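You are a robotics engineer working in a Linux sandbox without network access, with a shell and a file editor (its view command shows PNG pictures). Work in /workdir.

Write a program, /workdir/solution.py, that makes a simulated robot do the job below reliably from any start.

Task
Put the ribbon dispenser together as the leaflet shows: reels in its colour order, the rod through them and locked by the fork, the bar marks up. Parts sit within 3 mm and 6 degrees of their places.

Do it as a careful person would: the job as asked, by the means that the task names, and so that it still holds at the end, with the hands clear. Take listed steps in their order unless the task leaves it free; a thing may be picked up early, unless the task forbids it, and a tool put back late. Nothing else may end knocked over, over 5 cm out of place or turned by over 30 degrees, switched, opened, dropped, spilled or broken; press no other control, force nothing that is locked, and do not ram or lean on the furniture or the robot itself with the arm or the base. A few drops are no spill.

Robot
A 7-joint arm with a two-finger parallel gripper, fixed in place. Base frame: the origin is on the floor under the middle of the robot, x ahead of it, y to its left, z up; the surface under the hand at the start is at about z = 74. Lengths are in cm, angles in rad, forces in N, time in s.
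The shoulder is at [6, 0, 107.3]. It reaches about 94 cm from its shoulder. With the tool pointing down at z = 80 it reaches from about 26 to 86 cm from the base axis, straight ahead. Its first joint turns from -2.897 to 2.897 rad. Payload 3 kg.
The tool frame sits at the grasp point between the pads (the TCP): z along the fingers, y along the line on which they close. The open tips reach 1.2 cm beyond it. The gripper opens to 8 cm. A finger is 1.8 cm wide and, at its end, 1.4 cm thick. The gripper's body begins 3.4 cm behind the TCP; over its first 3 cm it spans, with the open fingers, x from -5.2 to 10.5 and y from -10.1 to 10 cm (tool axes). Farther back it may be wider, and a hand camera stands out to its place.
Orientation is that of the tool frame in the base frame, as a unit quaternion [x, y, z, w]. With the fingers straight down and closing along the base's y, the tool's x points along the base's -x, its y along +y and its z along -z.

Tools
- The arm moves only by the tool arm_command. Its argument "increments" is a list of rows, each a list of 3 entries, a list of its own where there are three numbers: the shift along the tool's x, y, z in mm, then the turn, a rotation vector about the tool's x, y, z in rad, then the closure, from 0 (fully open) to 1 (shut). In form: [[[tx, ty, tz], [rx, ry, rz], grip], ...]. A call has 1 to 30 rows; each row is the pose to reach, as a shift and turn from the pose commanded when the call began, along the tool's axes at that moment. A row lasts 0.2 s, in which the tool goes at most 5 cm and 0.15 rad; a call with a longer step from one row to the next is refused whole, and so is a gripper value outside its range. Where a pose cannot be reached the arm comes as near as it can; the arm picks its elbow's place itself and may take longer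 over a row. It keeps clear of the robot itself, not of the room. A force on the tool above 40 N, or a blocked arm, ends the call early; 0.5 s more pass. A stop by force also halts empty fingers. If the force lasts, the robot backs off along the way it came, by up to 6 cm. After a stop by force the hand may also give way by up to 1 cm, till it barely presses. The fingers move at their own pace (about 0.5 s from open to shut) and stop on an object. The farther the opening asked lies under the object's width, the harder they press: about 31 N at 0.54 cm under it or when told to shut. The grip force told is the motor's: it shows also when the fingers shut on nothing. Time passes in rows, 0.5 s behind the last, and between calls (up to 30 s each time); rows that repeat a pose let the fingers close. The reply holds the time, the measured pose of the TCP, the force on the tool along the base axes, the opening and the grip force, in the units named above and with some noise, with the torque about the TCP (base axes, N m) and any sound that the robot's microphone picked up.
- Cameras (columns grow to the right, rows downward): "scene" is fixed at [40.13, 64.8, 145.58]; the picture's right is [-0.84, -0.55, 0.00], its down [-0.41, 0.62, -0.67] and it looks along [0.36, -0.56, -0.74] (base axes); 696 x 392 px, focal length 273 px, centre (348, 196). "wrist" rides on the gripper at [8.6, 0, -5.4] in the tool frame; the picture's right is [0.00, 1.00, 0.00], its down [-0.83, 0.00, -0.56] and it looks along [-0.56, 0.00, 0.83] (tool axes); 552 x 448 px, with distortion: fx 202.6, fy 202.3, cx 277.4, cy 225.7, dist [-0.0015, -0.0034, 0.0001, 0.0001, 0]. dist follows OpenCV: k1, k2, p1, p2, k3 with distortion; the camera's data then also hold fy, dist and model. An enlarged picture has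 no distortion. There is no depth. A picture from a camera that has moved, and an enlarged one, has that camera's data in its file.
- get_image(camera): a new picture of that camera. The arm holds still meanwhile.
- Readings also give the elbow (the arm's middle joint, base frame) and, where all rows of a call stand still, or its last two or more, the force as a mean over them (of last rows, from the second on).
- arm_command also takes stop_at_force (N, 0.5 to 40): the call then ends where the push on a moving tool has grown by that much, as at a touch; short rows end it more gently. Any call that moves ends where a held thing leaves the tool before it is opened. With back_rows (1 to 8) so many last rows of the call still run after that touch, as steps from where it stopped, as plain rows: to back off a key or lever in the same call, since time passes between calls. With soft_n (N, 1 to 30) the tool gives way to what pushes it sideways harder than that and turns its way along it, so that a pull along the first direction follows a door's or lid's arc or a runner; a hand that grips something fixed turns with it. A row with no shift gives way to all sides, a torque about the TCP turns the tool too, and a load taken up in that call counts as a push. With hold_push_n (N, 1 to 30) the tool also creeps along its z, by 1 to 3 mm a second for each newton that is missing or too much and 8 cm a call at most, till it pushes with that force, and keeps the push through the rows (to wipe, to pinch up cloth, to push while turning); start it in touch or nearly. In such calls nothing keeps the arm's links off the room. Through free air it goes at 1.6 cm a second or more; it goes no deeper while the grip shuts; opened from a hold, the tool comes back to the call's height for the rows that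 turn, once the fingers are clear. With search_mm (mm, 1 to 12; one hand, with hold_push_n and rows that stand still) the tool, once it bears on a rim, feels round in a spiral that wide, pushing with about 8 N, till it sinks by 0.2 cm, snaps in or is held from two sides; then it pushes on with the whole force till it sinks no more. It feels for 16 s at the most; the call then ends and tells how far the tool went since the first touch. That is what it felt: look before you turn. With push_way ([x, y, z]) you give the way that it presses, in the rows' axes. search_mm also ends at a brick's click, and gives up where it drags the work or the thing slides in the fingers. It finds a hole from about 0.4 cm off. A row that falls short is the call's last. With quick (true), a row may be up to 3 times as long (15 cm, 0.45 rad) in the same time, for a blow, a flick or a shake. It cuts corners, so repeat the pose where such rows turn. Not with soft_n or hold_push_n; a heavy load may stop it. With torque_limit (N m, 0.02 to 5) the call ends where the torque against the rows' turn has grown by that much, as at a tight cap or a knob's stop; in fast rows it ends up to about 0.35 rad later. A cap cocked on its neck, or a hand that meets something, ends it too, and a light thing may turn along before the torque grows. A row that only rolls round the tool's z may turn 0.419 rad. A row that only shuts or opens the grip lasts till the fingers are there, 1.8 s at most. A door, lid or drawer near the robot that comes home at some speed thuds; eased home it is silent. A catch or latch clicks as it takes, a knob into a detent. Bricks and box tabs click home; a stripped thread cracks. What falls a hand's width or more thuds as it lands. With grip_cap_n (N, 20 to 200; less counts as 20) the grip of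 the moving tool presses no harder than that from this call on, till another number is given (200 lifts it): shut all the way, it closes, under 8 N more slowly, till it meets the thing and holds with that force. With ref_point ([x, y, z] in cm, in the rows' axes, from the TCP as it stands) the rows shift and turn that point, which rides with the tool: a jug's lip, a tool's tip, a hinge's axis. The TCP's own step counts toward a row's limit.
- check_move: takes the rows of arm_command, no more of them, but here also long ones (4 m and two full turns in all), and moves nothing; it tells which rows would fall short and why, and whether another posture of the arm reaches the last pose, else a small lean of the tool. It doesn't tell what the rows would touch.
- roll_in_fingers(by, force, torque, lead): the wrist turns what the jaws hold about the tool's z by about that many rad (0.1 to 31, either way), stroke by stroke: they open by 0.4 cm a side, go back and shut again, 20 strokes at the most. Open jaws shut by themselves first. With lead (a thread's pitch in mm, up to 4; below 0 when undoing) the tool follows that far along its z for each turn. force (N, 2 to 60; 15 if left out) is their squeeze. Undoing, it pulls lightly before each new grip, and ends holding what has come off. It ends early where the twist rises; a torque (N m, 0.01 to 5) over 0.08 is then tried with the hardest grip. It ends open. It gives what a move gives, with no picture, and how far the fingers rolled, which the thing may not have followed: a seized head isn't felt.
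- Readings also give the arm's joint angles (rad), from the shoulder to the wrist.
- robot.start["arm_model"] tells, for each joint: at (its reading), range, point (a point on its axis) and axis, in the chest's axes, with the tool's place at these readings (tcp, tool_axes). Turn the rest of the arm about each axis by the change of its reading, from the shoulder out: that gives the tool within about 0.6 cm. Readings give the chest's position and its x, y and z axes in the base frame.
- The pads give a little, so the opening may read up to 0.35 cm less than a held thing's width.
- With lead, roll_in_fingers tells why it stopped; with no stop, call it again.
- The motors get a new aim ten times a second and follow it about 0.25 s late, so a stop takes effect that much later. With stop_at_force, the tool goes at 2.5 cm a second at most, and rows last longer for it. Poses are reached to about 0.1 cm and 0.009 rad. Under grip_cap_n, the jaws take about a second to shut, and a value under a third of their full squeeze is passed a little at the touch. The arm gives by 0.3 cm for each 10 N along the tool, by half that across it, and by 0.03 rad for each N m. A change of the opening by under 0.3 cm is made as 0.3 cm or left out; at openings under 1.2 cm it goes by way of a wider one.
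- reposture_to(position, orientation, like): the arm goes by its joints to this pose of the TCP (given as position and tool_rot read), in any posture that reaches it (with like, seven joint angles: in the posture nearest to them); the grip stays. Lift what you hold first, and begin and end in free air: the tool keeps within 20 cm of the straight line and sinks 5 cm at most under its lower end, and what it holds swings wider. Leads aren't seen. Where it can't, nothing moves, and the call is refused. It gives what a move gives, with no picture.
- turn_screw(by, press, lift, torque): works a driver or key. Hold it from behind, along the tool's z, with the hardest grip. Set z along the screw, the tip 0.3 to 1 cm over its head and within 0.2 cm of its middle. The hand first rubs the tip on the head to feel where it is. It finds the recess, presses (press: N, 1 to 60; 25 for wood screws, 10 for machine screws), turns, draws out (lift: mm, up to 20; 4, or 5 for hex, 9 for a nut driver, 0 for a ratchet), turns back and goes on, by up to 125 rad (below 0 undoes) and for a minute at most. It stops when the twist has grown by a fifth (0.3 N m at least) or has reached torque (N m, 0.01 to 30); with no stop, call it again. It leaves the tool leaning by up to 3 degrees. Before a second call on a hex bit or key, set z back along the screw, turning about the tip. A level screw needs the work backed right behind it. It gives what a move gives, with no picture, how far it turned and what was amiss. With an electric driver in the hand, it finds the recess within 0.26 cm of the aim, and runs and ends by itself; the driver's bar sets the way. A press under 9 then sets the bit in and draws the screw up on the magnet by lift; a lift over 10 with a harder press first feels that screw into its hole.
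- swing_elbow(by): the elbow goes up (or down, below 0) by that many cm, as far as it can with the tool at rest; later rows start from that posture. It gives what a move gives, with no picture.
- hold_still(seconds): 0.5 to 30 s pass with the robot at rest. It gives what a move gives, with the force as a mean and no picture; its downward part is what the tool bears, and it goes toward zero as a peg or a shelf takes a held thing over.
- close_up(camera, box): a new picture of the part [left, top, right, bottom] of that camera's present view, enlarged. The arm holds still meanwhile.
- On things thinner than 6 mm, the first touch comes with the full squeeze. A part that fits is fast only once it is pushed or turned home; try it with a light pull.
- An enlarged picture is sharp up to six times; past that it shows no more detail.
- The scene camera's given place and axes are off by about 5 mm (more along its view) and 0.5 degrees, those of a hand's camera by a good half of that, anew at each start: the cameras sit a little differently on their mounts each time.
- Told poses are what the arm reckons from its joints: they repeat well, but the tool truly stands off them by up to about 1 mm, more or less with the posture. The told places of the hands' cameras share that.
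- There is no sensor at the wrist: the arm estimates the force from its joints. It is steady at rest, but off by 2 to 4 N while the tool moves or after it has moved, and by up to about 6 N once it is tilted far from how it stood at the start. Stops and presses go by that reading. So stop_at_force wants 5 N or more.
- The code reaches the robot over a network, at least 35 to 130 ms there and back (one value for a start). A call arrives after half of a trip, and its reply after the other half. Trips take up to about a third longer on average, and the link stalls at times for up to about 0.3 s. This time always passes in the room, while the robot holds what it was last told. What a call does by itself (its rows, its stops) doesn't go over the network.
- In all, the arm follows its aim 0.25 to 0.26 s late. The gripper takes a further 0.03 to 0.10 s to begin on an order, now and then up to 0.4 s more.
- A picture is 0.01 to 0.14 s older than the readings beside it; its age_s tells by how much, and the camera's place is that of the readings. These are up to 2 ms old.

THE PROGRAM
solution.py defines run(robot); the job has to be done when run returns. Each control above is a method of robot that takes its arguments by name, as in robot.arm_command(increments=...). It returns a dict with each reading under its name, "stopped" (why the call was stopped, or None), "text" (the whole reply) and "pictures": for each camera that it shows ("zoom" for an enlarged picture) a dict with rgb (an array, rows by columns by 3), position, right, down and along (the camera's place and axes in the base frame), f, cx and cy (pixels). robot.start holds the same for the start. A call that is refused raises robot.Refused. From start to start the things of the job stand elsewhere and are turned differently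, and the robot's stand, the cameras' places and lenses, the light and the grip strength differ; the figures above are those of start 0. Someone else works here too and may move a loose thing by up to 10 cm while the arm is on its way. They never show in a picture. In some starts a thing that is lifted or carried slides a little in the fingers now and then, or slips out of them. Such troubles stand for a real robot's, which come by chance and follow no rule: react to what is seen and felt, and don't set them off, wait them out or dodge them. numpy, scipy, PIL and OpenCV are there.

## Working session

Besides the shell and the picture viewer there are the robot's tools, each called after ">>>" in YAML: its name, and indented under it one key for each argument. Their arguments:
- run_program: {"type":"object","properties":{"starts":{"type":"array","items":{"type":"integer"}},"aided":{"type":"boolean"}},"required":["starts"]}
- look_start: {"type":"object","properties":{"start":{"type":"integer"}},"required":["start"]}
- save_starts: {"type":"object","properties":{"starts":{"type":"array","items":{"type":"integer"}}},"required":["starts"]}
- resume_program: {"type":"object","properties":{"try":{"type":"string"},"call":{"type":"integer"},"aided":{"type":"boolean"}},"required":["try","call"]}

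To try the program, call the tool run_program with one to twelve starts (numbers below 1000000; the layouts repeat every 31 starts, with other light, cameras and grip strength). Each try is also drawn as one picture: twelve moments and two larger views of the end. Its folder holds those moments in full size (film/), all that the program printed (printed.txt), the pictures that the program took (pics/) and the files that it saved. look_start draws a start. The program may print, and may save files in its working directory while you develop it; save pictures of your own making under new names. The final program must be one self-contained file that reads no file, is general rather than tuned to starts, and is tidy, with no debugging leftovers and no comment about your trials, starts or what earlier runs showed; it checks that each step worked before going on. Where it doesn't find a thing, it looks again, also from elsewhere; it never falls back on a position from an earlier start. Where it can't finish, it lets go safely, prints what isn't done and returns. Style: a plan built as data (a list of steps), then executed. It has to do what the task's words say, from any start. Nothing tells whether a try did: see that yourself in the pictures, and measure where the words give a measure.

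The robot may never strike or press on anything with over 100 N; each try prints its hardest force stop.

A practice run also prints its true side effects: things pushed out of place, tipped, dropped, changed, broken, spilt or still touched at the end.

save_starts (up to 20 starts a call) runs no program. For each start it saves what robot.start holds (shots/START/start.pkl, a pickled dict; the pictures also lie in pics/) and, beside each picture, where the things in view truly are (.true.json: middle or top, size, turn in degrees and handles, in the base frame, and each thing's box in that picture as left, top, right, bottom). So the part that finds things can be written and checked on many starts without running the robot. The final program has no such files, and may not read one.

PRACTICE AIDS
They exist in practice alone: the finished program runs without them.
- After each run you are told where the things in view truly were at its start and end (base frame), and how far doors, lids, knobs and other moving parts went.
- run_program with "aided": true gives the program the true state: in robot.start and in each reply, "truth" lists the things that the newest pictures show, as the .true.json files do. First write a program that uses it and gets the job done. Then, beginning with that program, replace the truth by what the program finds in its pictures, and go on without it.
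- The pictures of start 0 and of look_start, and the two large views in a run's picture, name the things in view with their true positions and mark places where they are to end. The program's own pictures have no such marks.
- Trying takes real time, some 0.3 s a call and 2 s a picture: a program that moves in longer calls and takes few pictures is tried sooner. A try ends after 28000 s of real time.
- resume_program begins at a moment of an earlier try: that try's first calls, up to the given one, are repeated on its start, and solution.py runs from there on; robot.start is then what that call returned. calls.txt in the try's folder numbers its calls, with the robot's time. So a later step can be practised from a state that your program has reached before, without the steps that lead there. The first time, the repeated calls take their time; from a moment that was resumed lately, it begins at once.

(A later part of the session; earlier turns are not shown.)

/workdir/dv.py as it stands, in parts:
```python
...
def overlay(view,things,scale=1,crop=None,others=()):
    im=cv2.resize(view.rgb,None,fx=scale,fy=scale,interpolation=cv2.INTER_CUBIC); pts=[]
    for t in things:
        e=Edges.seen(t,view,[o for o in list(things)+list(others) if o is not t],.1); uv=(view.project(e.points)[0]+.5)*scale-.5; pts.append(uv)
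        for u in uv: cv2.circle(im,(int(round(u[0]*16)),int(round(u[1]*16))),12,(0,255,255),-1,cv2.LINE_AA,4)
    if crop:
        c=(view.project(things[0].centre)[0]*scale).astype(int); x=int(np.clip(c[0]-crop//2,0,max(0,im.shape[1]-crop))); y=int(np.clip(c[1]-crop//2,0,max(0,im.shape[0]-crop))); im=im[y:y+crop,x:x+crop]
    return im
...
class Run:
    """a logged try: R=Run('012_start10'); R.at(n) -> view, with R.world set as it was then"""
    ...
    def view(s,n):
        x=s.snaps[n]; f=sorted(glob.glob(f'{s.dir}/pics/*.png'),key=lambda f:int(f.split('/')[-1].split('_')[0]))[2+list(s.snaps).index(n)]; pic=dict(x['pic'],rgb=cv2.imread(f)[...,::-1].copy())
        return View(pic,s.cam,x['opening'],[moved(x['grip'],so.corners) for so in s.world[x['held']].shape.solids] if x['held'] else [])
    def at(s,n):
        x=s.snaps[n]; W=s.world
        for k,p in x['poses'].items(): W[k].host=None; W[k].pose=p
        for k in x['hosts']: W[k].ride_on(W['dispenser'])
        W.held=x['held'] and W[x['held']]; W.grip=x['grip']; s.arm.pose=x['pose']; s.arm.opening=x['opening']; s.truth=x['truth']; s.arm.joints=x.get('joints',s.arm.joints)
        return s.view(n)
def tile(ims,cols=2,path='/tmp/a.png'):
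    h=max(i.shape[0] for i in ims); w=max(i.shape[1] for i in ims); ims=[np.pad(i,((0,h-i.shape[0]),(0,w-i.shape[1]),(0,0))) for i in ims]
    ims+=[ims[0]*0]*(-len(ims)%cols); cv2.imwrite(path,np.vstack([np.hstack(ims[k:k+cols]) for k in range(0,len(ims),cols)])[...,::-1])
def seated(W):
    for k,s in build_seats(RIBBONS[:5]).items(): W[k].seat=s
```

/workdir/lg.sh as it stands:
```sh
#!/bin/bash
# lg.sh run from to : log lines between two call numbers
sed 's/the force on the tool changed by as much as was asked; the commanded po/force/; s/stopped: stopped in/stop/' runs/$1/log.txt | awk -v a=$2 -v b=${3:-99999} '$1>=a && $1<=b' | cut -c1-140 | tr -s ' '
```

>>> run_program:
  starts: [0,1,2,3,4,5,6,7,8,9,10,18]
  aided: true

```text
start 0: the program ran to its end; ended at 1432 s after 800 calls; force stops 0; side effects: none; picture: runs/020_start0/film.png
truly, at the start (base frame, cm): ribbon dispenser middle [63.9, 14.9, 77.2], turned -108.0 degrees; ribbon reel middle [57.2, 39.5, 77.2], turned -90.0 degrees; ribbon reel middle [66.8, 33.7, 77.2], turned -90.0 degrees; ribbon reel middle [66.7, 54.7, 75.1], turned -42.0 degrees; ribbon reel middle [57.2, 45.3, 77.2], turned -90.0 degrees; ribbon reel middle [66.8, 39.5, 77.2], turned -90.0 degrees; reel divider middle [75.7, -3.0, 76.8], turned -90.0 degrees; reel divider middle [75.7, -6.5, 76.8], turned -90.0 degrees; reel divider middle [75.7, -10.0, 76.8], turned -90.0 degrees; reel divider middle [75.7, -13.5, 76.8], turned -90.0 degrees; reel rod middle [64.2, -15.4, 75.1], turned -116.0 degrees; locking fork middle [74.8, -28.3, 74.6], turned -2.0 degrees; measuring bar middle [51.9, -12.2, 74.7], turned -72.0 degrees
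truly, at the end (base frame, cm): ribbon dispenser middle [52.7, 21.6, 77.2], turned -149.0 degrees; ribbon reel middle [58.6, 23.8, 78.0], turned -149.0 degrees; ribbon reel middle [55.6, 22.0, 78.1], turned 31.0 degrees; ribbon reel middle [52.8, 20.3, 78.0], turned 31.0 degrees; ribbon reel middle [49.9, 18.6, 78.0], turned 31.0 degrees; ribbon reel middle [46.9, 16.8, 78.1], turned -149.0 degrees; reel divider middle [57.2, 22.9, 77.4], turned -149.0 degrees; reel divider middle [54.2, 21.2, 77.4], turned 31.0 degrees; reel divider middle [51.3, 19.4, 77.4], turned -149.0 degrees; reel divider middle [48.3, 17.7, 77.4], turned -149.0 degrees; reel rod middle [52.2, 20.0, 78.0], turned -150.0 degrees; locking fork middle [60.7, 25.0, 79.6], turned -149.0 degrees; measuring bar middle [49.8, 25.1, 76.1], turned 31.0 degrees; purple ribbon reel middle [57.2, 35.4, 77.2], turned -93.0 degrees
fit the divider 1: dropped
fit the divider 1: the dispenser is no longer where it was
fit the divider 4: dropped
fit the pink reel: dropped
fit the blue reel: dropped
fit the rod: dropped
fit the fork: dropped
fit the bar: dropped
fit the bar: the bar has slipped out of the fingers
Done.
END div 0.15, div 0.05, div 0.10, div 0.06, red 0.09, pin 0.14, yel 0.11, gre 0.10, blu 0.10, rod 0.17, for 0.22, bar 0.07
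calls 797 pictures 206 robot s 1432 real s 1657

start 1: the program ran to its end; ended at 1671 s after 739 calls; force stops 0; side effects: none; picture: runs/020_start1/film.png
truly, at the start (base frame, cm): ribbon dispenser middle [58.9, 15.9, 77.2], turned -87.0 degrees; ribbon reel middle [62.2, 39.5, 77.2], turned -90.0 degrees; ribbon reel middle [71.8, 33.7, 77.2], turned -90.0 degrees; ribbon reel middle [71.1, 53.5, 75.1], turned -89.0 degrees; ribbon reel middle [58.7, 54.5, 75.1], turned -77.0 degrees; ribbon reel middle [71.8, 39.5, 77.2], turned -90.0 degrees; reel divider middle [80.4, -4.9, 76.8], turned -89.0 degrees; reel divider middle [80.4, -8.4, 76.8], turned -89.0 degrees; reel divider middle [80.5, -11.9, 76.8], turned -89.0 degrees; reel divider middle [80.5, -15.4, 76.8], turned -89.0 degrees; reel rod middle [69.8, -16.4, 76.8], turned -89.0 degrees; locking fork middle [74.6, -24.7, 75.2], turned 92.0 degrees; measuring bar middle [56.3, -9.7, 74.7], turned 153.0 degrees; purple ribbon reel middle [62.2, 33.7, 77.2], turned -90.0 degrees
truly, at the end (base frame, cm): ribbon dispenser middle [58.9, 15.9, 77.2], turned -87.0 degrees; ribbon reel middle [62.2, 39.5, 77.2], turned -90.0 degrees; ribbon reel middle [71.8, 33.7, 77.2], turned -90.0 degrees; ribbon reel middle [71.1, 53.5, 75.1], turned -89.0 degrees; ribbon reel middle [58.7, 54.5, 75.1], turned -77.0 degrees; ribbon reel middle [71.8, 39.5, 77.2], turned -90.0 degrees; reel divider middle [59.8, 20.4, 77.4], turned -88.0 degrees; reel divider middle [59.9, 17.0, 77.4], turned -87.0 degrees; reel divider middle [60.0, 13.6, 77.4], turned 93.0 degrees; reel divider middle [73.1, -5.3, 76.1], turned -3.0 degrees; reel rod middle [69.8, -16.3, 76.8], turned -89.0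 degrees; locking fork middle [74.6, -24.7, 75.2], turned 91.0 degrees; measuring bar middle [56.3, -9.7, 74.7], turned 153.0 degrees; purple ribbon reel middle [62.2, 33.7, 77.2], turned -90.0 degrees
fit the divider 1: dropped
fit the divider 3: dropped
fit the divider 3: the divider 3 has slipped out of the fingers
fit the divider 4: dropped
fit the divider 4: there is no way to get at the divider 4
fit the divider 4: the divider 4 is no longer where it was
fit the divider 4: there is no way to get at the divider 4
fit the divider 4: the divider 4 is no longer where it was
fit the divider 4: there is no way to get at the divider 4
fit the divider 4: the divider 4 is no longer where it was
Not done: fit the divider 4; fit the red reel; fit the pink reel; fit the yellow reel; fit the green reel; fit the blue reel; fit the rod; fit the fork; fit the bar; centre the red reel; centre the pink reel; centre the yellow reel; centre the green reel; centre the blue reel
END div 0.07, div 0.03, div 0.09, div 3.37, red 11.89, pin 15.18, yel 18.52, gre 21.87, blu 25.24, rod 32.69, for 51.86, bar 24.85
calls 737 pictures 222 robot s 1671 real s 2177

start 2: the program ran to its end; ended at 1358 s after 721 calls; force stops 0; side effects: none; picture: runs/020_start2/film.png
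truly, at the start (base frame, cm): ribbon dispenser middle [48.0, 46.5, 77.2], turned 40.0 degrees; ribbon reel middle [30.2, 57.8, 77.2], turned -45.0 degrees; ribbon reel middle [41.1, 60.5, 77.2], turned -45.0 degrees; ribbon reel middle [26.7, 74.2, 75.1], turned 1.0 degrees; ribbon reel middle [19.6, 67.6, 75.1], turned -89.0 degrees; ribbon reel middle [37.0, 64.6, 77.2], turned -45.0 degrees; reel divider middle [72.2, 39.7, 76.8], turned -47.0 degrees; reel divider middle [74.6, 37.1, 76.8], turned -47.0 degrees; reel divider middle [77.0, 34.6, 76.8], turned -47.0 degrees; reel divider middle [79.4, 32.0, 76.8], turned -47.0 degrees; reel rod middle [72.2, 24.1, 76.8], turned -47.0 degrees; locking fork middle [80.4, 21.5, 75.2], turned -15.0 degrees; measuring bar middle [59.3, 21.5, 74.7], turned -18.0 degrees; purple ribbon reel middle [34.3, 53.7, 77.2], turned -45.0 degrees; reel tray middle [33.6, 61.2, 74.8], turned -45.0 degrees
truly, at the end (base frame, cm): ribbon dispenser middle [40.8, 39.2, 77.2], turned 30.0 degrees; ribbon reel middle [34.8, 37.1, 78.1], turned -150.0 degrees; ribbon reel middle [37.9, 38.9, 78.1], turned 30.0 degrees; ribbon reel middle [40.8, 40.5, 78.0], turned -150.0 degrees; ribbon reel middle [43.8, 42.2, 78.1], turned -150.0 degrees; ribbon reel middle [46.7, 43.9, 78.0], turned 30.0 degrees; reel divider middle [36.4, 38.0, 77.4], turned -150.0 degrees; reel divider middle [39.3, 39.7, 77.4], turned -150.0 degrees; reel divider middle [42.2, 41.3, 77.4], turned -150.0 degrees; reel divider middle [45.2, 43.0, 77.4], turned 29.0 degrees; reel rod middle [41.3, 40.8, 78.0], turned 29.0 degrees; locking fork middle [32.6, 35.9, 79.6], turned 29.0 degrees; measuring bar middle [43.6, 35.6, 76.1], turned 29.0 degrees; purple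 ribbon reel middle [34.3, 53.6, 77.2], turned -45.0 degrees
fit the divider 3: dropped
fit the red reel: dropped
fit the pink reel: dropped
fit the yellow reel: dropped
fit the blue reel: dropped
fit the rod: dropped
fit the fork: dropped
fit the bar: dropped
Done.
END div 0.12, div 0.12, div 0.08, div 0.03, red 0.16, pin 0.19, yel 0.07, gre 0.11, blu 0.07, rod 0.16, for 0.18, bar 0.02
calls 718 pictures 181 robot s 1357 real s 1580

start 3: the program ran to its end; ended at 1471 s after 628 calls; force stops 0; side effects: none; picture: runs/020_start3/film.png
truly, at the start (base frame, cm): ribbon dispenser middle [62.3, 14.5, 77.2], turned 50.0 degrees; ribbon reel middle [57.2, 39.5, 77.2], turned -90.0 degrees; ribbon reel middle [66.8, 33.7, 77.2], turned -90.0 degrees; ribbon reel middle [66.8, 45.3, 77.2], turned -90.0 degrees; ribbon reel middle [68.7, 54.5, 75.1], turned 96.0 degrees; ribbon reel middle [66.8, 39.5, 77.2], turned -90.0 degrees; reel divider middle [76.8, -3.4, 76.8], turned -92.0 degrees; reel divider middle [76.7, -6.9, 76.8], turned -92.0 degrees; reel divider middle [76.6, -10.4, 76.8], turned -92.0 degrees; reel divider middle [76.5, -13.9, 76.8], turned -92.0 degrees; reel rod middle [67.2, -28.2, 74.9], turned 165.0 degrees; locking fork middle [70.5, -12.6, 75.2], turned 76.0 degrees; measuring bar middle [50.3, -10.2, 74.7], turned -17.0 degrees; parts board middle [72.3, -13.8, 75.6], turned -92.0 degrees
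truly, at the end (base frame, cm): ribbon dispenser middle [59.1, 10.9, 77.2], turned 50.0 degrees; ribbon reel middle [57.2, 39.5, 77.2], turned -90.0 degrees; ribbon reel middle [66.8, 33.7, 77.2], turned -90.0 degrees; ribbon reel middle [66.8, 45.3, 77.2], turned -90.0 degrees; ribbon reel middle [68.7, 54.5, 75.1], turned 96.0 degrees; ribbon reel middle [66.8, 39.5, 77.2], turned -90.0 degrees; reel divider middle [55.3, 8.1, 77.4], turned -130.0 degrees; reel divider middle [57.6, 10.8, 77.4], turned -130.0 degrees; reel divider middle [67.2, -1.4, 77.9], turned -93.0 degrees; reel divider middle [59.8, 13.4, 77.4], turned -130.0 degrees; reel rod middle [67.2, -28.2, 74.9], turned 165.0 degrees; locking fork middle [70.4, -12.3, 75.2], turned 75.0 degrees; measuring bar middle [50.3, -10.2, 74.7], turned -17.0 degrees; purple ribbon reel middle [57.2, 33.7, 77.2], turned -90.0 degrees
fit the divider 2: dropped
fit the divider 3: dropped
fit the divider 4: there is no way to get at the divider 4
fit the divider 4: the divider 4 is no longer where it was
fit the divider 4: the divider 4 is no longer where it was
fit the divider 4: there is no way to get at the divider 4
fit the divider 4: the divider 4 is no longer where it was
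fit the divider 4: there is no way to get at the divider 4
Not done: fit the divider 4; fit the red reel; fit the pink reel; fit the yellow reel; fit the green reel; fit the blue reel; fit the rod; fit the fork; fit the bar; centre the red reel; centre the pink reel; centre the yellow reel; centre the green reel; centre the blue reel
END div 0.12, div 0.04, div 0.04, div 3.36, red 27.01, pin 24.27, yel 21.70, gre 19.40, blu 16.87, rod 41.56, for 25.08, bar 22.60
calls 626 pictures 205 robot s 1471 real s 2141

start 4: the program ran to its end; ended at 1022 s after 557 calls; force stops 0; side effects: none; picture: runs/020_start4/film.png
truly, at the start (base frame, cm): ribbon dispenser middle [35.4, 47.4, 77.2], turned -151.0 degrees; ribbon reel middle [23.1, 64.8, 77.2], turned -45.0 degrees; ribbon reel middle [34.0, 67.5, 77.2], turned -45.0 degrees; ribbon reel middle [19.7, 80.4, 75.1], turned -148.0 degrees; ribbon reel middle [14.9, 73.0, 75.4], turned 135.0 degrees; ribbon reel middle [29.9, 71.6, 77.2], turned -45.0 degrees; reel divider middle [66.4, 47.8, 76.8], turned -47.0 degrees; reel divider middle [68.8, 45.2, 76.8], turned -47.0 degrees; reel divider middle [71.2, 42.7, 76.8], turned -47.0 degrees; reel divider middle [73.6, 40.1, 76.8], turned -47.0 degrees; reel rod middle [66.2, 32.2, 76.8], turned -47.0 degrees; locking fork middle [72.3, 31.3, 75.2], turned 121.0 degrees; measuring bar middle [55.9, 23.4, 74.7], turned -29.0 degrees; purple ribbon reel middle [27.2, 60.7, 77.2], turned -45.0 degrees
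truly, at the end (base frame, cm): ribbon dispenser middle [35.4, 47.4, 77.2], turned -151.0 degrees; ribbon reel middle [41.4, 49.4, 78.0], turned 29.0 degrees; ribbon reel middle [38.5, 47.8, 78.0], turned 29.0 degrees; ribbon reel middle [35.5, 46.2, 78.1], turned 29.0 degrees; ribbon reel middle [32.6, 44.6, 78.1], turned 29.0 degrees; ribbon reel middle [29.4, 42.9, 78.1], turned 29.0 degrees; reel divider middle [39.9, 48.6, 77.4], turned -151.0 degrees; reel divider middle [36.9, 47.0, 77.4], turned 29.0 degrees; reel divider middle [33.9, 45.3, 77.4], turned -151.0 degrees; reel divider middle [30.9, 43.7, 77.4], turned 29.0 degrees; reel rod middle [34.9, 45.9, 78.0], turned -151.0 degrees; locking fork middle [43.7, 50.7, 79.6], turned -151.0 degrees; measuring bar middle [32.8, 51.1, 76.1], turned -151.0 degrees; purple ribbon reel middle [27.4, 60.9, 77.2], turned -44.0 degrees
fit the divider 1: dropped
fit the pink reel: dropped
fit the yellow reel: dropped
fit the green reel: dropped
fit the blue reel: dropped
fit the rod: dropped
fit the fork: dropped
fit the bar: dropped
Done.
END div 0.08, div 0.04, div 0.04, div 0.01, red 0.11, pin 0.16, yel 0.16, gre 0.23, blu 0.09, rod 0.08, for 0.11, bar 0.15
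calls 555 pictures 147 robot s 1022 real s 1186

start 5: the program ran to its end; ended at 3329 s after 2014 calls; force stops 0; side effects: none; picture: runs/020_start5/film.png
truly, at the start (base frame, cm): ribbon dispenser middle [38.8, 47.9, 77.2], turned -122.0 degrees; ribbon reel middle [23.1, 64.8, 77.2], turned -45.0 degrees; ribbon reel middle [34.0, 67.5, 77.2], turned -45.0 degrees; ribbon reel middle [21.0, 82.9, 75.1], turned -81.0 degrees; ribbon reel middle [12.8, 74.5, 75.1], turned -101.0 degrees; ribbon reel middle [29.9, 71.6, 77.2], turned -45.0 degrees; reel divider middle [66.2, 47.8, 76.8], turned -44.0 degrees; reel divider middle [68.7, 45.4, 76.8], turned -44.0 degrees; reel divider middle [71.3, 42.9, 76.8], turned -44.0 degrees; reel divider middle [73.8, 40.5, 76.8], turned -44.0 degrees; reel rod middle [66.9, 32.3, 76.8], turned -44.0 degrees; locking fork middle [78.0, 27.8, 75.2], turned -54.0 degrees; measuring bar middle [59.5, 21.9, 74.7], turned -7.0 degrees
truly, at the end (base frame, cm): ribbon dispenser middle [41.5, 52.1, 77.2], turned -122.0 degrees; ribbon reel middle [45.7, 56.9, 78.0], turned 58.0 degrees; ribbon reel middle [43.9, 54.0, 78.0], turned 58.0 degrees; ribbon reel middle [42.2, 51.1, 78.1], turned -122.0 degrees; ribbon reel middle [40.4, 48.1, 78.1], turned 58.0 degrees; ribbon reel middle [38.6, 45.3, 78.0], turned 58.0 degrees; reel divider middle [44.8, 55.4, 77.4], turned 58.0 degrees; reel divider middle [43.0, 52.5, 77.4], turned 59.0 degrees; reel divider middle [41.2, 49.5, 77.4], turned 58.0 degrees; reel divider middle [39.4, 46.7, 77.4], turned -122.0 degrees; reel rod middle [41.8, 50.6, 78.0], turned -122.0 degrees; locking fork middle [47.0, 59.0, 79.6], turned 58.0 degrees; measuring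 bar middle [37.4, 54.0, 76.1], turned -122.0 degrees; purple ribbon reel middle [27.2, 60.7, 77.2], turned -45.0 degrees
fit the divider 2: dropped
fit the divider 4: dropped
fit the pink reel: dropped
fit the yellow reel: dropped
fit the blue reel: dropped
fit the rod: dropped
fit the rod: the rod is no longer where it was
fit the rod: the rod is not to be found
fit the rod: the rod is not to be found
fit the rod: the rod is no longer where it was
fit the bar: dropped
Done.
END div 0.07, div 0.06, div 0.07, div 0.04, red 0.13, pin 0.12, yel 0.18, gre 0.15, blu 0.15, rod 0.03, for 0.06, bar 0.08
calls 2012 pictures 813 robot s 3329 real s 3362

start 6: the program ran to its end; ended at 1758 s after 956 calls; force stops 2, the hardest at 40 N; side effects: none; picture: runs/020_start6/film.png
truly, at the start (base frame, cm): ribbon dispenser middle [62.2, 5.0, 77.2], turned 136.0 degrees; ribbon reel middle [55.5, 33.5, 77.2], turned -124.0 degrees; ribbon reel middle [60.2, 23.4, 77.2], turned -124.0 degrees; ribbon reel middle [69.3, 38.4, 75.4], turned 56.0 degrees; ribbon reel middle [61.3, 43.8, 75.4], turned 56.0 degrees; ribbon reel middle [64.0, 28.8, 77.3], turned 44.0 degrees; reel divider middle [76.9, -13.7, 76.8], turned -92.0 degrees; reel divider middle [76.8, -17.2, 76.8], turned -92.0 degrees; reel divider middle [76.6, -20.7, 76.8], turned -92.0 degrees; reel divider middle [76.5, -24.2, 76.8], turned -92.0 degrees; reel rod middle [65.8, -24.5, 76.8], turned -92.0 degrees; locking fork middle [70.3, -36.0, 75.2], turned 111.0 degrees; measuring bar middle [52.4, -23.5, 74.7], turned -169.0 degrees
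truly, at the end (base frame, cm): ribbon dispenser middle [62.2, 5.0, 77.2], turned 136.0 degrees; ribbon reel middle [65.9, -0.1, 78.0], turned 136.0 degrees; ribbon reel middle [63.4, 2.3, 78.0], turned -44.0 degrees; ribbon reel middle [60.9, 4.7, 78.0], turned 136.0 degrees; ribbon reel middle [58.6, 6.9, 78.0], turned -44.0 degrees; ribbon reel middle [56.1, 9.3, 78.0], turned 136.0 degrees; reel divider middle [64.7, 1.1, 77.4], turned -44.0 degrees; reel divider middle [62.2, 3.5, 77.4], turned 136.0 degrees; reel divider middle [59.8, 5.8, 77.4], turned 136.0 degrees; reel divider middle [57.3, 8.1, 77.4], turned 136.0 degrees; reel rod middle [60.6, 5.0, 78.0], turned 136.0 degrees; locking fork middle [67.8, -1.9, 79.6], turned -44.0 degrees; measuring bar middle [65.0, 8.6, 76.1], turned 136.0 degrees; purple ribbon reel middle [52.1, 28.7, 77.2], turned -124.0 degrees
fit the divider 2: dropped
fit the yellow reel: the fingers didn't close on the yellow reel
fit the green reel: dropped
fit the rod: dropped
fit the rod: the rod is no longer where it was
fit the fork: dropped
fit the bar: dropped
Done.
END div 0.03, div 0.04, div 0.05, div 0.12, red 0.05, pin 0.06, yel 0.12, gre 0.14, blu 0.10, rod 0.08, for 0.05, bar 0.14
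calls 954 pictures 245 robot s 1758 real s 1839

start 7: the program ran to its end; ended at 1069 s after 618 calls; force stops 0; side effects: none; picture: runs/020_start7/film.png
truly, at the start (base frame, cm): ribbon dispenser middle [60.7, -5.9, 77.2], turned -62.0 degrees; ribbon reel middle [57.2, 19.5, 77.2], turned -90.0 degrees; ribbon reel middle [62.7, 6.7, 76.6], turned 7.0 degrees; ribbon reel middle [66.8, 25.3, 77.2], turned -90.0 degrees; ribbon reel middle [66.0, 33.6, 75.1], turned 14.0 degrees; ribbon reel middle [66.8, 19.5, 77.2], turned -90.0 degrees; reel divider middle [76.0, -25.0, 76.8], turned -92.0 degrees; reel divider middle [75.9, -28.5, 76.8], turned -92.0 degrees; reel divider middle [75.8, -32.0, 76.8], turned -92.0 degrees; reel divider middle [75.7, -35.5, 76.8], turned -92.0 degrees; reel rod middle [60.7, -40.5, 75.8], turned -56.0 degrees; locking fork middle [70.9, -42.5, 77.2], turned 169.0 degrees; measuring bar middle [51.6, -38.1, 74.7], turned -115.0 degrees; purple ribbon reel middle [57.2, 13.7, 77.2], turned -90.0 degrees
truly, at the end (base frame, cm): ribbon dispenser middle [60.7, -5.8, 77.2], turned -62.0 degrees; ribbon reel middle [58.8, 0.1, 78.1], turned 118.0 degrees; ribbon reel middle [60.4, -2.9, 78.0], turned 118.0 degrees; ribbon reel middle [61.9, -5.8, 78.1], turned 118.0 degrees; ribbon reel middle [63.6, -8.9, 78.1], turned 118.0 degrees; ribbon reel middle [65.1, -11.9, 78.0], turned 118.0 degrees; reel divider middle [59.6, -1.4, 77.4], turned 118.0 degrees; reel divider middle [61.2, -4.3, 77.4], turned -62.0 degrees; reel divider middle [62.8, -7.4, 77.4], turned -62.0 degrees; reel divider middle [64.4, -10.4, 77.4], turned -62.0 degrees; reel rod middle [62.2, -6.4, 78.0], turned -62.0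 degrees; locking fork middle [57.5, 2.4, 79.6], turned 116.0 degrees; measuring bar middle [57.0, -8.5, 76.1], turned 118.0 degrees; purple ribbon reel middle [57.3, 13.7, 77.2], turned -90.0 degrees; reel tray middle [62.1, 19.5, 74.8], turned -90.0 degrees
fit the divider 1: dropped
fit the divider 1: the divider 1 has slipped out of the fingers
fit the divider 2: the divider 2 has slipped out of the fingers
fit the pink reel: dropped
fit the yellow reel: dropped
fit the green reel: dropped
fit the blue reel: dropped
fit the rod: the rod has slipped out of the fingers
fit the rod: dropped
fit the fork: dropped
fit the bar: dropped
Done.
END div 0.08, div 0.08, div 0.08, div 0.08, red 0.11, pin 0.08, yel 0.10, gre 0.12, blu 0.06, rod 0.15, for 0.05, bar 0.02
calls 616 pictures 160 robot s 1069 real s 1221

start 8: the program ran to its end; ended at 1469 s after 793 calls; force stops 0; side effects: none; picture: runs/020_start8/film.png
truly, at the start (base frame, cm): ribbon dispenser middle [55.6, 5.9, 77.2], turned -19.0 degrees; ribbon reel middle [55.2, 30.8, 77.2], turned -106.0 degrees; ribbon reel middle [62.7, 22.6, 77.2], turned -106.0 degrees; ribbon reel middle [66.0, 33.7, 77.2], turned -106.0 degrees; ribbon reel middle [62.3, 40.7, 75.4], turned 74.0 degrees; ribbon reel middle [64.4, 28.1, 77.2], turned -106.0 degrees; reel divider middle [75.7, -13.0, 76.8], turned -90.0 degrees; reel divider middle [75.7, -16.5, 76.8], turned -90.0 degrees; reel divider middle [75.7, -20.0, 76.8], turned -90.0 degrees; reel divider middle [75.7, -23.5, 76.8], turned -90.0 degrees; reel rod middle [63.0, -29.3, 75.1], turned -100.0 degrees; locking fork middle [75.7, -28.0, 77.4], turned -90.0 degrees; measuring bar middle [53.1, -21.7, 74.7], turned 39.0 degrees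; parts board middle [71.5, -23.5, 75.6], turned -90.0 degrees
truly, at the end (base frame, cm): ribbon dispenser middle [50.7, 7.3, 77.2], turned -18.0 degrees; ribbon reel middle [45.2, 10.3, 78.0], turned -18.0 degrees; ribbon reel middle [48.5, 9.2, 78.0], turned -18.0 degrees; ribbon reel middle [51.6, 8.2, 78.1], turned 162.0 degrees; ribbon reel middle [54.9, 7.1, 78.0], turned -18.0 degrees; ribbon reel middle [58.1, 6.0, 78.0], turned 162.0 degrees; reel divider middle [46.8, 9.8, 77.4], turned 162.0 degrees; reel divider middle [50.0, 8.7, 77.4], turned 162.0 degrees; reel divider middle [53.2, 7.6, 77.4], turned -18.0 degrees; reel divider middle [56.5, 6.6, 77.4], turned -18.0 degrees; reel rod middle [52.2, 8.0, 78.0], turned -18.0 degrees; locking fork middle [42.8, 11.1, 79.6], turned -19.0 degrees; measuring bar middle [49.9, 2.9, 76.1], turned 161.0 degrees; purple ribbon reel middle [53.5, 25.3, 77.2], turned -106.0 degrees
fit the divider 4: dropped
fit the divider 4: the divider 4 has slipped out of the fingers
fit the red reel: dropped
fit the red reel: the red reel has slid in the fingers
fit the pink reel: dropped
fit the pink reel: the pink reel has slid in the fingers
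fit the yellow reel: dropped
fit the rod: dropped
fit the rod: the rod doesn't lie in the hand as it should
fit the fork: dropped
fit the bar: dropped
Done.
END div 0.11, div 0.06, div 0.04, div 0.06, red 0.09, pin 0.12, yel 0.12, gre 0.06, blu 0.03, rod 0.14, for 0.14, bar 0.11
calls 790 pictures 191 robot s 1469 real s 1719

start 9: the program ran to its end; ended at 1295 s after 699 calls; force stops 0; side effects: none; picture: runs/020_start9/film.png
truly, at the start (base frame, cm): ribbon dispenser middle [42.9, 49.4, 77.2], turned 44.0 degrees; ribbon reel middle [26.7, 61.3, 77.2], turned -45.0 degrees; ribbon reel middle [37.5, 64.0, 77.2], turned -45.0 degrees; ribbon reel middle [22.1, 75.5, 75.1], turned 76.0 degrees; ribbon reel middle [17.0, 68.5, 75.4], turned 135.0 degrees; ribbon reel middle [33.4, 68.1, 77.2], turned -45.0 degrees; reel divider middle [68.9, 42.1, 76.8], turned -43.0 degrees; reel divider middle [71.4, 39.7, 76.8], turned -43.0 degrees; reel divider middle [74.0, 37.3, 76.8], turned -43.0 degrees; reel divider middle [76.5, 34.9, 76.8], turned -43.0 degrees; reel rod middle [69.7, 26.6, 76.8], turned -43.0 degrees; locking fork middle [76.2, 26.5, 75.2], turned -49.0 degrees; measuring bar middle [64.0, 15.0, 74.7], turned 10.0 degrees; purple ribbon reel middle [30.8, 57.2, 77.2], turned -45.0 degrees; reel tray middle [30.1, 64.7, 74.8], turned -45.0 degrees
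truly, at the end (base frame, cm): ribbon dispenser middle [36.6, 41.1, 77.2], turned 35.0 degrees; ribbon reel middle [31.0, 38.5, 78.0], turned -145.0 degrees; ribbon reel middle [33.7, 40.3, 78.1], turned -145.0 degrees; ribbon reel middle [36.4, 42.3, 78.0], turned -145.0 degrees; ribbon reel middle [39.3, 44.3, 78.1], turned -145.0 degrees; ribbon reel middle [42.0, 46.2, 78.0], turned -145.0 degrees; reel divider middle [32.3, 39.4, 77.4], turned 35.0 degrees; reel divider middle [35.1, 41.3, 77.4], turned -145.0 degrees; reel divider middle [37.9, 43.3, 77.4], turned 35.0 degrees; reel divider middle [40.7, 45.3, 77.4], turned -145.0 degrees; reel rod middle [37.0, 42.6, 78.0], turned 35.0 degrees; locking fork middle [28.8, 36.9, 79.6], turned -145.0 degrees; measuring bar middle [39.7, 37.8, 76.1], turned 35.0 degrees; purple ribbon reel middle [30.7, 57.2, 77.2], turned -45.0 degrees
fit the divider 1: dropped
fit the divider 2: dropped
fit the red reel: dropped
fit the pink reel: dropped
fit the yellow reel: dropped
fit the blue reel: dropped
fit the rod: dropped
fit the fork: dropped
fit the bar: dropped
Done.
END div 0.02, div 0.06, div 0.01, div 0.05, red 0.10, pin 0.11, yel 0.11, gre 0.08, blu 0.08, rod 0.12, for 0.04, bar 0.06
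calls 697 pictures 172 robot s 1295 real s 1542

start 10: the program ran to its end; ended at 1036 s after 591 calls; force stops 0; side effects: none; picture: runs/020_start10/film.png
truly, at the start (base frame, cm): ribbon dispenser middle [40.0, 45.4, 77.2], turned 147.0 degrees; ribbon reel middle [23.1, 64.8, 77.2], turned -45.0 degrees; ribbon reel middle [34.0, 67.5, 77.2], turned -45.0 degrees; ribbon reel middle [19.1, 82.0, 75.1], turned -27.0 degrees; ribbon reel middle [19.0, 68.9, 77.2], turned -45.0 degrees; ribbon reel middle [29.9, 71.6, 77.2], turned -45.0 degrees; reel divider middle [64.1, 45.5, 76.8], turned -38.0 degrees; reel divider middle [66.8, 43.3, 76.8], turned -38.0 degrees; reel divider middle [69.6, 41.2, 76.8], turned -38.0 degrees; reel divider middle [72.3, 39.0, 76.8], turned -38.0 degrees; reel rod middle [66.3, 30.1, 76.8], turned -38.0 degrees; locking fork middle [75.8, 36.2, 77.4], turned -38.0 degrees; measuring bar middle [55.5, 28.1, 74.7], turned -54.0 degrees; parts board middle [69.7, 35.7, 75.6], turned -38.0 degrees
truly, at the end (base frame, cm): ribbon dispenser middle [40.0, 45.4, 77.2], turned 147.0 degrees; ribbon reel middle [44.6, 41.1, 78.0], turned -33.0 degrees; ribbon reel middle [41.8, 42.9, 78.0], turned 147.0 degrees; ribbon reel middle [38.9, 44.8, 78.0], turned 147.0 degrees; ribbon reel middle [36.0, 46.6, 78.0], turned -33.0 degrees; ribbon reel middle [33.1, 48.5, 78.0], turned -33.0 degrees; reel divider middle [43.2, 42.0, 77.4], turned 147.0 degrees; reel divider middle [40.3, 43.9, 77.4], turned 147.0 degrees; reel divider middle [37.4, 45.6, 77.4], turned 147.0 degrees; reel divider middle [34.6, 47.5, 77.4], turned 147.0 degrees; reel rod middle [38.4, 45.1, 78.0], turned 147.0 degrees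; locking fork middle [46.8, 39.7, 79.6], turned 147.0 degrees; measuring bar middle [41.9, 49.5, 76.1], turned 147.0 degrees; purple ribbon reel middle [27.3, 60.8, 77.2], turned -45.0 degrees
fit the divider 2: dropped
fit the divider 2: the divider 2 has slipped out of the fingers
fit the divider 3: dropped
fit the rod: the rod has slipped out of the fingers
fit the fork: dropped
fit the bar: dropped
Done.
END div 0.07, div 0.03, div 0.19, div 0.13, red 0.05, pin 0.11, yel 0.05, gre 0.11, blu 0.11, rod 0.11, for 0.03, bar 0.06
calls 589 pictures 151 robot s 1036 real s 1142

start 18: the program ran to its end; ended at 1360 s after 738 calls; force stops 0; side effects: none; picture: runs/020_start18/film.png
truly, at the start (base frame, cm): ribbon dispenser middle [49.0, 39.6, 77.2], turned -126.0 degrees; ribbon reel middle [30.2, 57.8, 77.2], turned -45.0 degrees; ribbon reel middle [41.1, 60.5, 77.2], turned -45.0 degrees; ribbon reel middle [26.1, 75.1, 75.1], turned 89.0 degrees; ribbon reel middle [17.5, 65.5, 75.1], turned -160.0 degrees; ribbon reel middle [37.0, 64.6, 77.2], turned -45.0 degrees; reel divider middle [73.3, 40.8, 76.8], turned -45.0 degrees; reel divider middle [75.8, 38.3, 76.8], turned -45.0 degrees; reel divider middle [78.3, 35.8, 76.8], turned -45.0 degrees; reel divider middle [80.8, 33.4, 76.8], turned -45.0 degrees; reel rod middle [73.7, 25.3, 76.8], turned -45.0 degrees; locking fork middle [80.8, 23.3, 75.2], turned 73.0 degrees; measuring bar middle [65.5, 14.7, 74.7], turned 69.0 degrees; purple ribbon reel middle [34.3, 53.7, 77.2], turned -45.0 degrees; reel tray middle [33.6, 61.2, 74.8], turned -45.0 degrees
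truly, at the end (base frame, cm): ribbon dispenser middle [50.1, 38.8, 77.2], turned -116.0 degrees; ribbon reel middle [53.8, 43.9, 78.0], turned -116.0 degrees; ribbon reel middle [52.4, 40.9, 78.0], turned 64.0 degrees; ribbon reel middle [50.9, 37.8, 78.1], turned -116.0 degrees; ribbon reel middle [49.4, 34.7, 78.1], turned -116.0 degrees; ribbon reel middle [47.9, 31.6, 78.0], turned -116.0 degrees; reel divider middle [53.1, 42.3, 77.4], turned 64.0 degrees; reel divider middle [51.6, 39.3, 77.4], turned -116.0 degrees; reel divider middle [50.2, 36.3, 77.4], turned 64.0 degrees; reel divider middle [48.7, 33.2, 77.4], turned 64.0 degrees; reel rod middle [50.6, 37.3, 78.0], turned -116.0 degrees; locking fork middle [54.9, 46.2, 79.6], turned 64.0 degrees; measuring bar middle [45.8, 40.2, 76.1], turned -116.0 degrees; purple ribbon reel middle [34.3, 53.7, 77.2], turned -45.0 degrees
fit the divider 1: dropped
fit the divider 2: dropped
fit the divider 3: dropped
fit the divider 4: dropped
fit the pink reel: dropped
fit the yellow reel: dropped
fit the green reel: the green reel has slid in the fingers
fit the rod: dropped
fit the fork: dropped
fit the bar: dropped
Done.
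END div 0.10, div 0.07, div 0.17, div 0.15, red 0.04, pin 0.15, yel 0.14, gre 0.13, blu 0.12, rod 0.06, for 0.02, bar 0.06
calls 735 pictures 183 robot s 1360 real s 1530
```

```bash
cd /workdir && grep -c CRASH runs/020_*/log.txt | tr '\n' ' '; echo; grep -n "DROPPED" runs/020_start1/log.txt runs/020_start3/log.txt | cut -c1-110; n=$(grep "DROPPED divider 4" runs/020_start1/log.txt | awk '{print $1}'); ./lg.sh 020_start1 $n $((n+90)) | head -40; echo; ./lg.sh 020_start3 100 300 | grep -A28 "INSTALL divider 4" | head -40
```

```text
runs/020_start0/log.txt:0 runs/020_start1/log.txt:0 runs/020_start10/log.txt:0 runs/020_start18/log.txt:0 runs/020_start2/log.txt:0 runs/020_start3/log.txt:0 runs/020_start4/log.txt:0 runs/020_start5/log.txt:0 runs/020_start6/log.txt:0 runs/020_start7/log.txt:0 runs/020_start8/log.txt:0 runs/020_start9/log.txt:0 
runs/020_start1/log.txt:13:  34    91 DROPPED divider 1 [76.59 -1.82 84.57]
runs/020_start1/log.txt:51: 119   236 DROPPED divider 3 [78.09 -8.24 86.55]
runs/020_start1/log.txt:92: 214   416 DROPPED divider 4 [ 70.3  -11.93  83.14]
runs/020_start3/log.txt:29:  74   177 DROPPED divider 2 [73.04 -4.62 83.84]
runs/020_start3/log.txt:60: 144   305 DROPPED divider 3 [72.07 -1.2  83.64]
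 214 416 DROPPED divider 4 [ 70.3 -11.93 83.14]
 214 416 !! install dropped
 214 416 INSTALL divider 4
 218 422 not located divider 4 q0.08(e0.39)/6 in [216, 218]
 224 430 stock, missing []
 229 442 not located divider 4 q0.08(e0.47)/7 in [227, 229]
 236 456 stock, missing []
 248 482 find divider 4 [73.11 -7.51 75.78] err[-0.19 -0.21 -0.52] q0.49(e0.74)/5 [246, 248]
 248 482 _slide
 251 492 confirm [73.1 -7.45 75.86] err[-0.2 -0.15 -0.44] q0.13(e0.44)
 252 495 stop row 10: force [73.11, -7.85, 78.28] [0.3, -1.2, 2.3]
 254 502 INSTALL divider 4
 264 518 find divider 4 [89.36 21.63 76.54] err[29.56 1.23 -0.86] q0.17(e0.61)/7 [261, 264]
 264 518 _slide
 264 518 !! _slide there is no way to get at the divider 4
 264 518 INSTALL divider 4
 270 534 find divider 4 [89.9 22.94 75.88] err[30.1 2.54 -1.52] q0.14(e0.54)/5 [266, 270]
 270 534 _slide
 270 534 !! _slide there is no way to get at the divider 4
 270 534 INSTALL divider 4
 275 549 find divider 4 [89.66 23.01 76.21] err[29.86 2.61 -1.19] q0.15(e0.54)/3 [272, 275]
 275 549 take w6.70 c0.7 -62/-1 r0.29
 281 566 !! confirm the divider 4 is no longer where it was
 281 566 INSTALL divider 4
 290 582 find divider 4 [89.71 23.04 76.16] err[29.91 2.64 -1.24] q0.12(e0.51)/5 [287, 290]
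 290 582 _slide
 290 582 !! _slide there is no way to get at the divider 4
 290 582 INSTALL divider 4
 295 596 find divider 4 [89.61 23.01 76.27] err[29.81 2.61 -1.13] q0.13(e0.53)/3 [292, 295]
 295 596 take w6.70 c2.5 32/0 r0.18
 299 612 !! confirm the divider 4 is no longer where it was
 299 612 INSTALL divider 4
 304 618 find divider 4 [89.58 23. 76.28] err[29.78 2.6 -1.12] q0.12(e0.50)/5 [301, 304]
 304 618 _slide
 304 618 !! _slide there is no way to get at the divider 4
 304 618 INSTALL divider 4

 182 371 INSTALL divider 4
 187 378 find divider 4 [84.76 38.05 76.04] err[24.96 24.65 -1.36] q1.01(e0.88)/1 [185, 187]
 187 378 _slide
 187 378 !! _slide there is no way to get at the divider 4
 187 378 INSTALL divider 4
 192 393 not located divider 4 q0.10(e0.47)/7 in [190, 192]
 199 405 stock, missing []
 204 418 find divider 4 [85.21 23.32 75.52] err[25.41 9.92 -1.88] q0.16(e0.60)/7 [202, 204]
 204 418 _slide
 204 418 !! _slide there is no way to get at the divider 4
 204 418 INSTALL divider 4
 210 435 find divider 4 [84.67 23.31 76.2 ] err[24.87 9.91 -1.2 ] q0.11(e0.50)/6 [206, 210]
 210 435 _slide
 210 435 !! _slide there is no way to get at the divider 4
 210 435 INSTALL divider 4
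 216 453 find divider 4 [84.87 23.15 75.96] err[25.07 9.75 -1.44] q0.12(e0.52)/7 [212, 216]
 216 453 _slide
 216 453 !! _slide there is no way to get at the divider 4
 216 453 INSTALL divider 4
 221 468 find divider 4 [84.71 23.16 76.1 ] err[24.91 9.76 -1.3 ] q0.13(e0.54)/7 [218, 221]
 221 468 _slide
 221 468 !! _slide there is no way to get at the divider 4
 221 468 INSTALL divider 4
 227 485 find divider 4 [84.73 23.15 76.1 ] err[24.93 9.75 -1.3 ] q0.12(e0.51)/7 [223, 227]
 227 485 _slide
 227 485 !! _slide there is no way to get at the divider 4
 227 485 INSTALL divider 4
 232 499 find divider 4 [84.59 23.14 76.23] err[24.79 9.74 -1.17] q0.13(e0.52)/7 [229, 232]
 232 499 take w6.70 c0.5 42/0 r0.23
 237 514 !! confirm the divider 4 is no longer where it was
 237 514 INSTALL divider 4
 243 522 find divider 4 [84.8 23.16 76.03] err[25. 9.76 -1.37] q0.13(e0.52)/7 [240, 243]
 243 522 _slide
 243 522 !! _slide there is no way to get at the divider 4
 243 522 INSTALL divider 4
 249 538 find divider 4 [84.74 23.18 76.09] err[24.94 9.78 -1.31] q0.13(e0.53)/7 [245, 249]
 249 538 _slide
 249 538 !! _slide there is no way to get at the divider 4
 249 538 INSTALL divider 4
 254 552 find divider 4 [84.69 23.19 76.13] err[24.89 9.79 -1.27] q0.13(e0.53)/7 [251, 254]
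```

```bash
cd /workdir && ./lg.sh 020_start3 70 187 | grep -v "grip\|disp \|confirm\|stop row" | head -50; cat > /tmp/t1.py <<'EOF'
import sys; sys.path.insert(0,'/workdir')
from dv import *
R=Run('020_start3'); W=R.world; seated(W); ims=[]
for n,m in ((185,190),(187,190),(202,206),(204,206)):
    R.at(m); v=R.view(n); ims.append(overlay(v,[W['divider 4'],W['leaflet']],1.3))
tile(ims)
EOF
python3 /tmp/t1.py
```

```text
 72 175 took 6.65
 74 177 DROPPED divider 2 [73.04 -4.62 83.84]
 74 177 !! install dropped
 74 177 INSTALL divider 2
 78 182 find divider 2 [71.58 -6.98 75.84] err[-0.02 0.12 -0.06] q0.69(e0.88)/1 [76, 78]
 78 182 _slide
 84 203 INSTALL divider 2
 93 216 find divider 2 [72.85 0.28 75.3 ] err[-0.05 0.08 0. ] q0.71(e0.89)/2 [91, 93]
 93 216 take w6.70 c0.4 -15/0 r0.27
 100 227 took 6.61
 100 227 set down 40/-0 r0.45 [34.16 42.28 77.1 ]
 107 244 INSTALL divider 2
 112 254 find divider 2 [34.02 41.93 75.97] err[-0.08 0.03 -0.03] q0.73(e0.89)/1 [110, 112]
 112 254 take w6.70 c0.0 0/0 r0.65
 119 266 took 6.69
 119 266 insert 0/-0 r0.45
 127 278 INSTALL divider 2
 131 282 find divider 2 [57.62 10.85 77.36] err[ 0.02 0.05 -0.04] q0.46(e0.82)/1 [129, 131]
 131 282 misses [-0.01 0.05 0.03] [ 0.03 -0.04 -0.01]
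 131 282 INSTALL divider 3
 135 288 find divider 3 [76.57 -9.97 76.78] err[-0.03 0.13 -0.02] q0.99(e0.86)/1 [133, 135]
 135 288 take w6.70 c0.0 0/0 r0.65
 142 302 took 6.61
 144 305 DROPPED divider 3 [72.07 -1.2 83.64]
 144 305 !! install dropped
 144 305 INSTALL divider 3
 152 318 not located divider 3 q0.11(e0.47)/7 in [150, 152]
 158 328 stock, missing []
 163 342 find divider 3 [ 76.49 -13.48 76.79] err[-0.01 0.12 -0.01] q0.14(e0.55)/9 [161, 163]
 163 342 take w6.70 c0.0 -0/-0 r0.65
 170 356 took 6.61
 170 356 insert 0/-0 r0.45
 178 367 INSTALL divider 3
 182 371 find divider 3 [59.74 13.42 77.42] err[-0.06 0.02 0.02] q0.73(e0.90)/1 [180, 182]
 182 371 misses [0.06 0.02 0.2 ] [-0.02 -0.02 0.06]
 182 371 INSTALL divider 4
 187 378 find divider 4 [84.76 38.05 76.04] err[24.96 24.65 -1.36] q1.01(e0.88)/1 [185, 187]
 187 378 _slide
 187 378 !! _slide there is no way to get at the divider 4
 187 378 INSTALL divider 4
```

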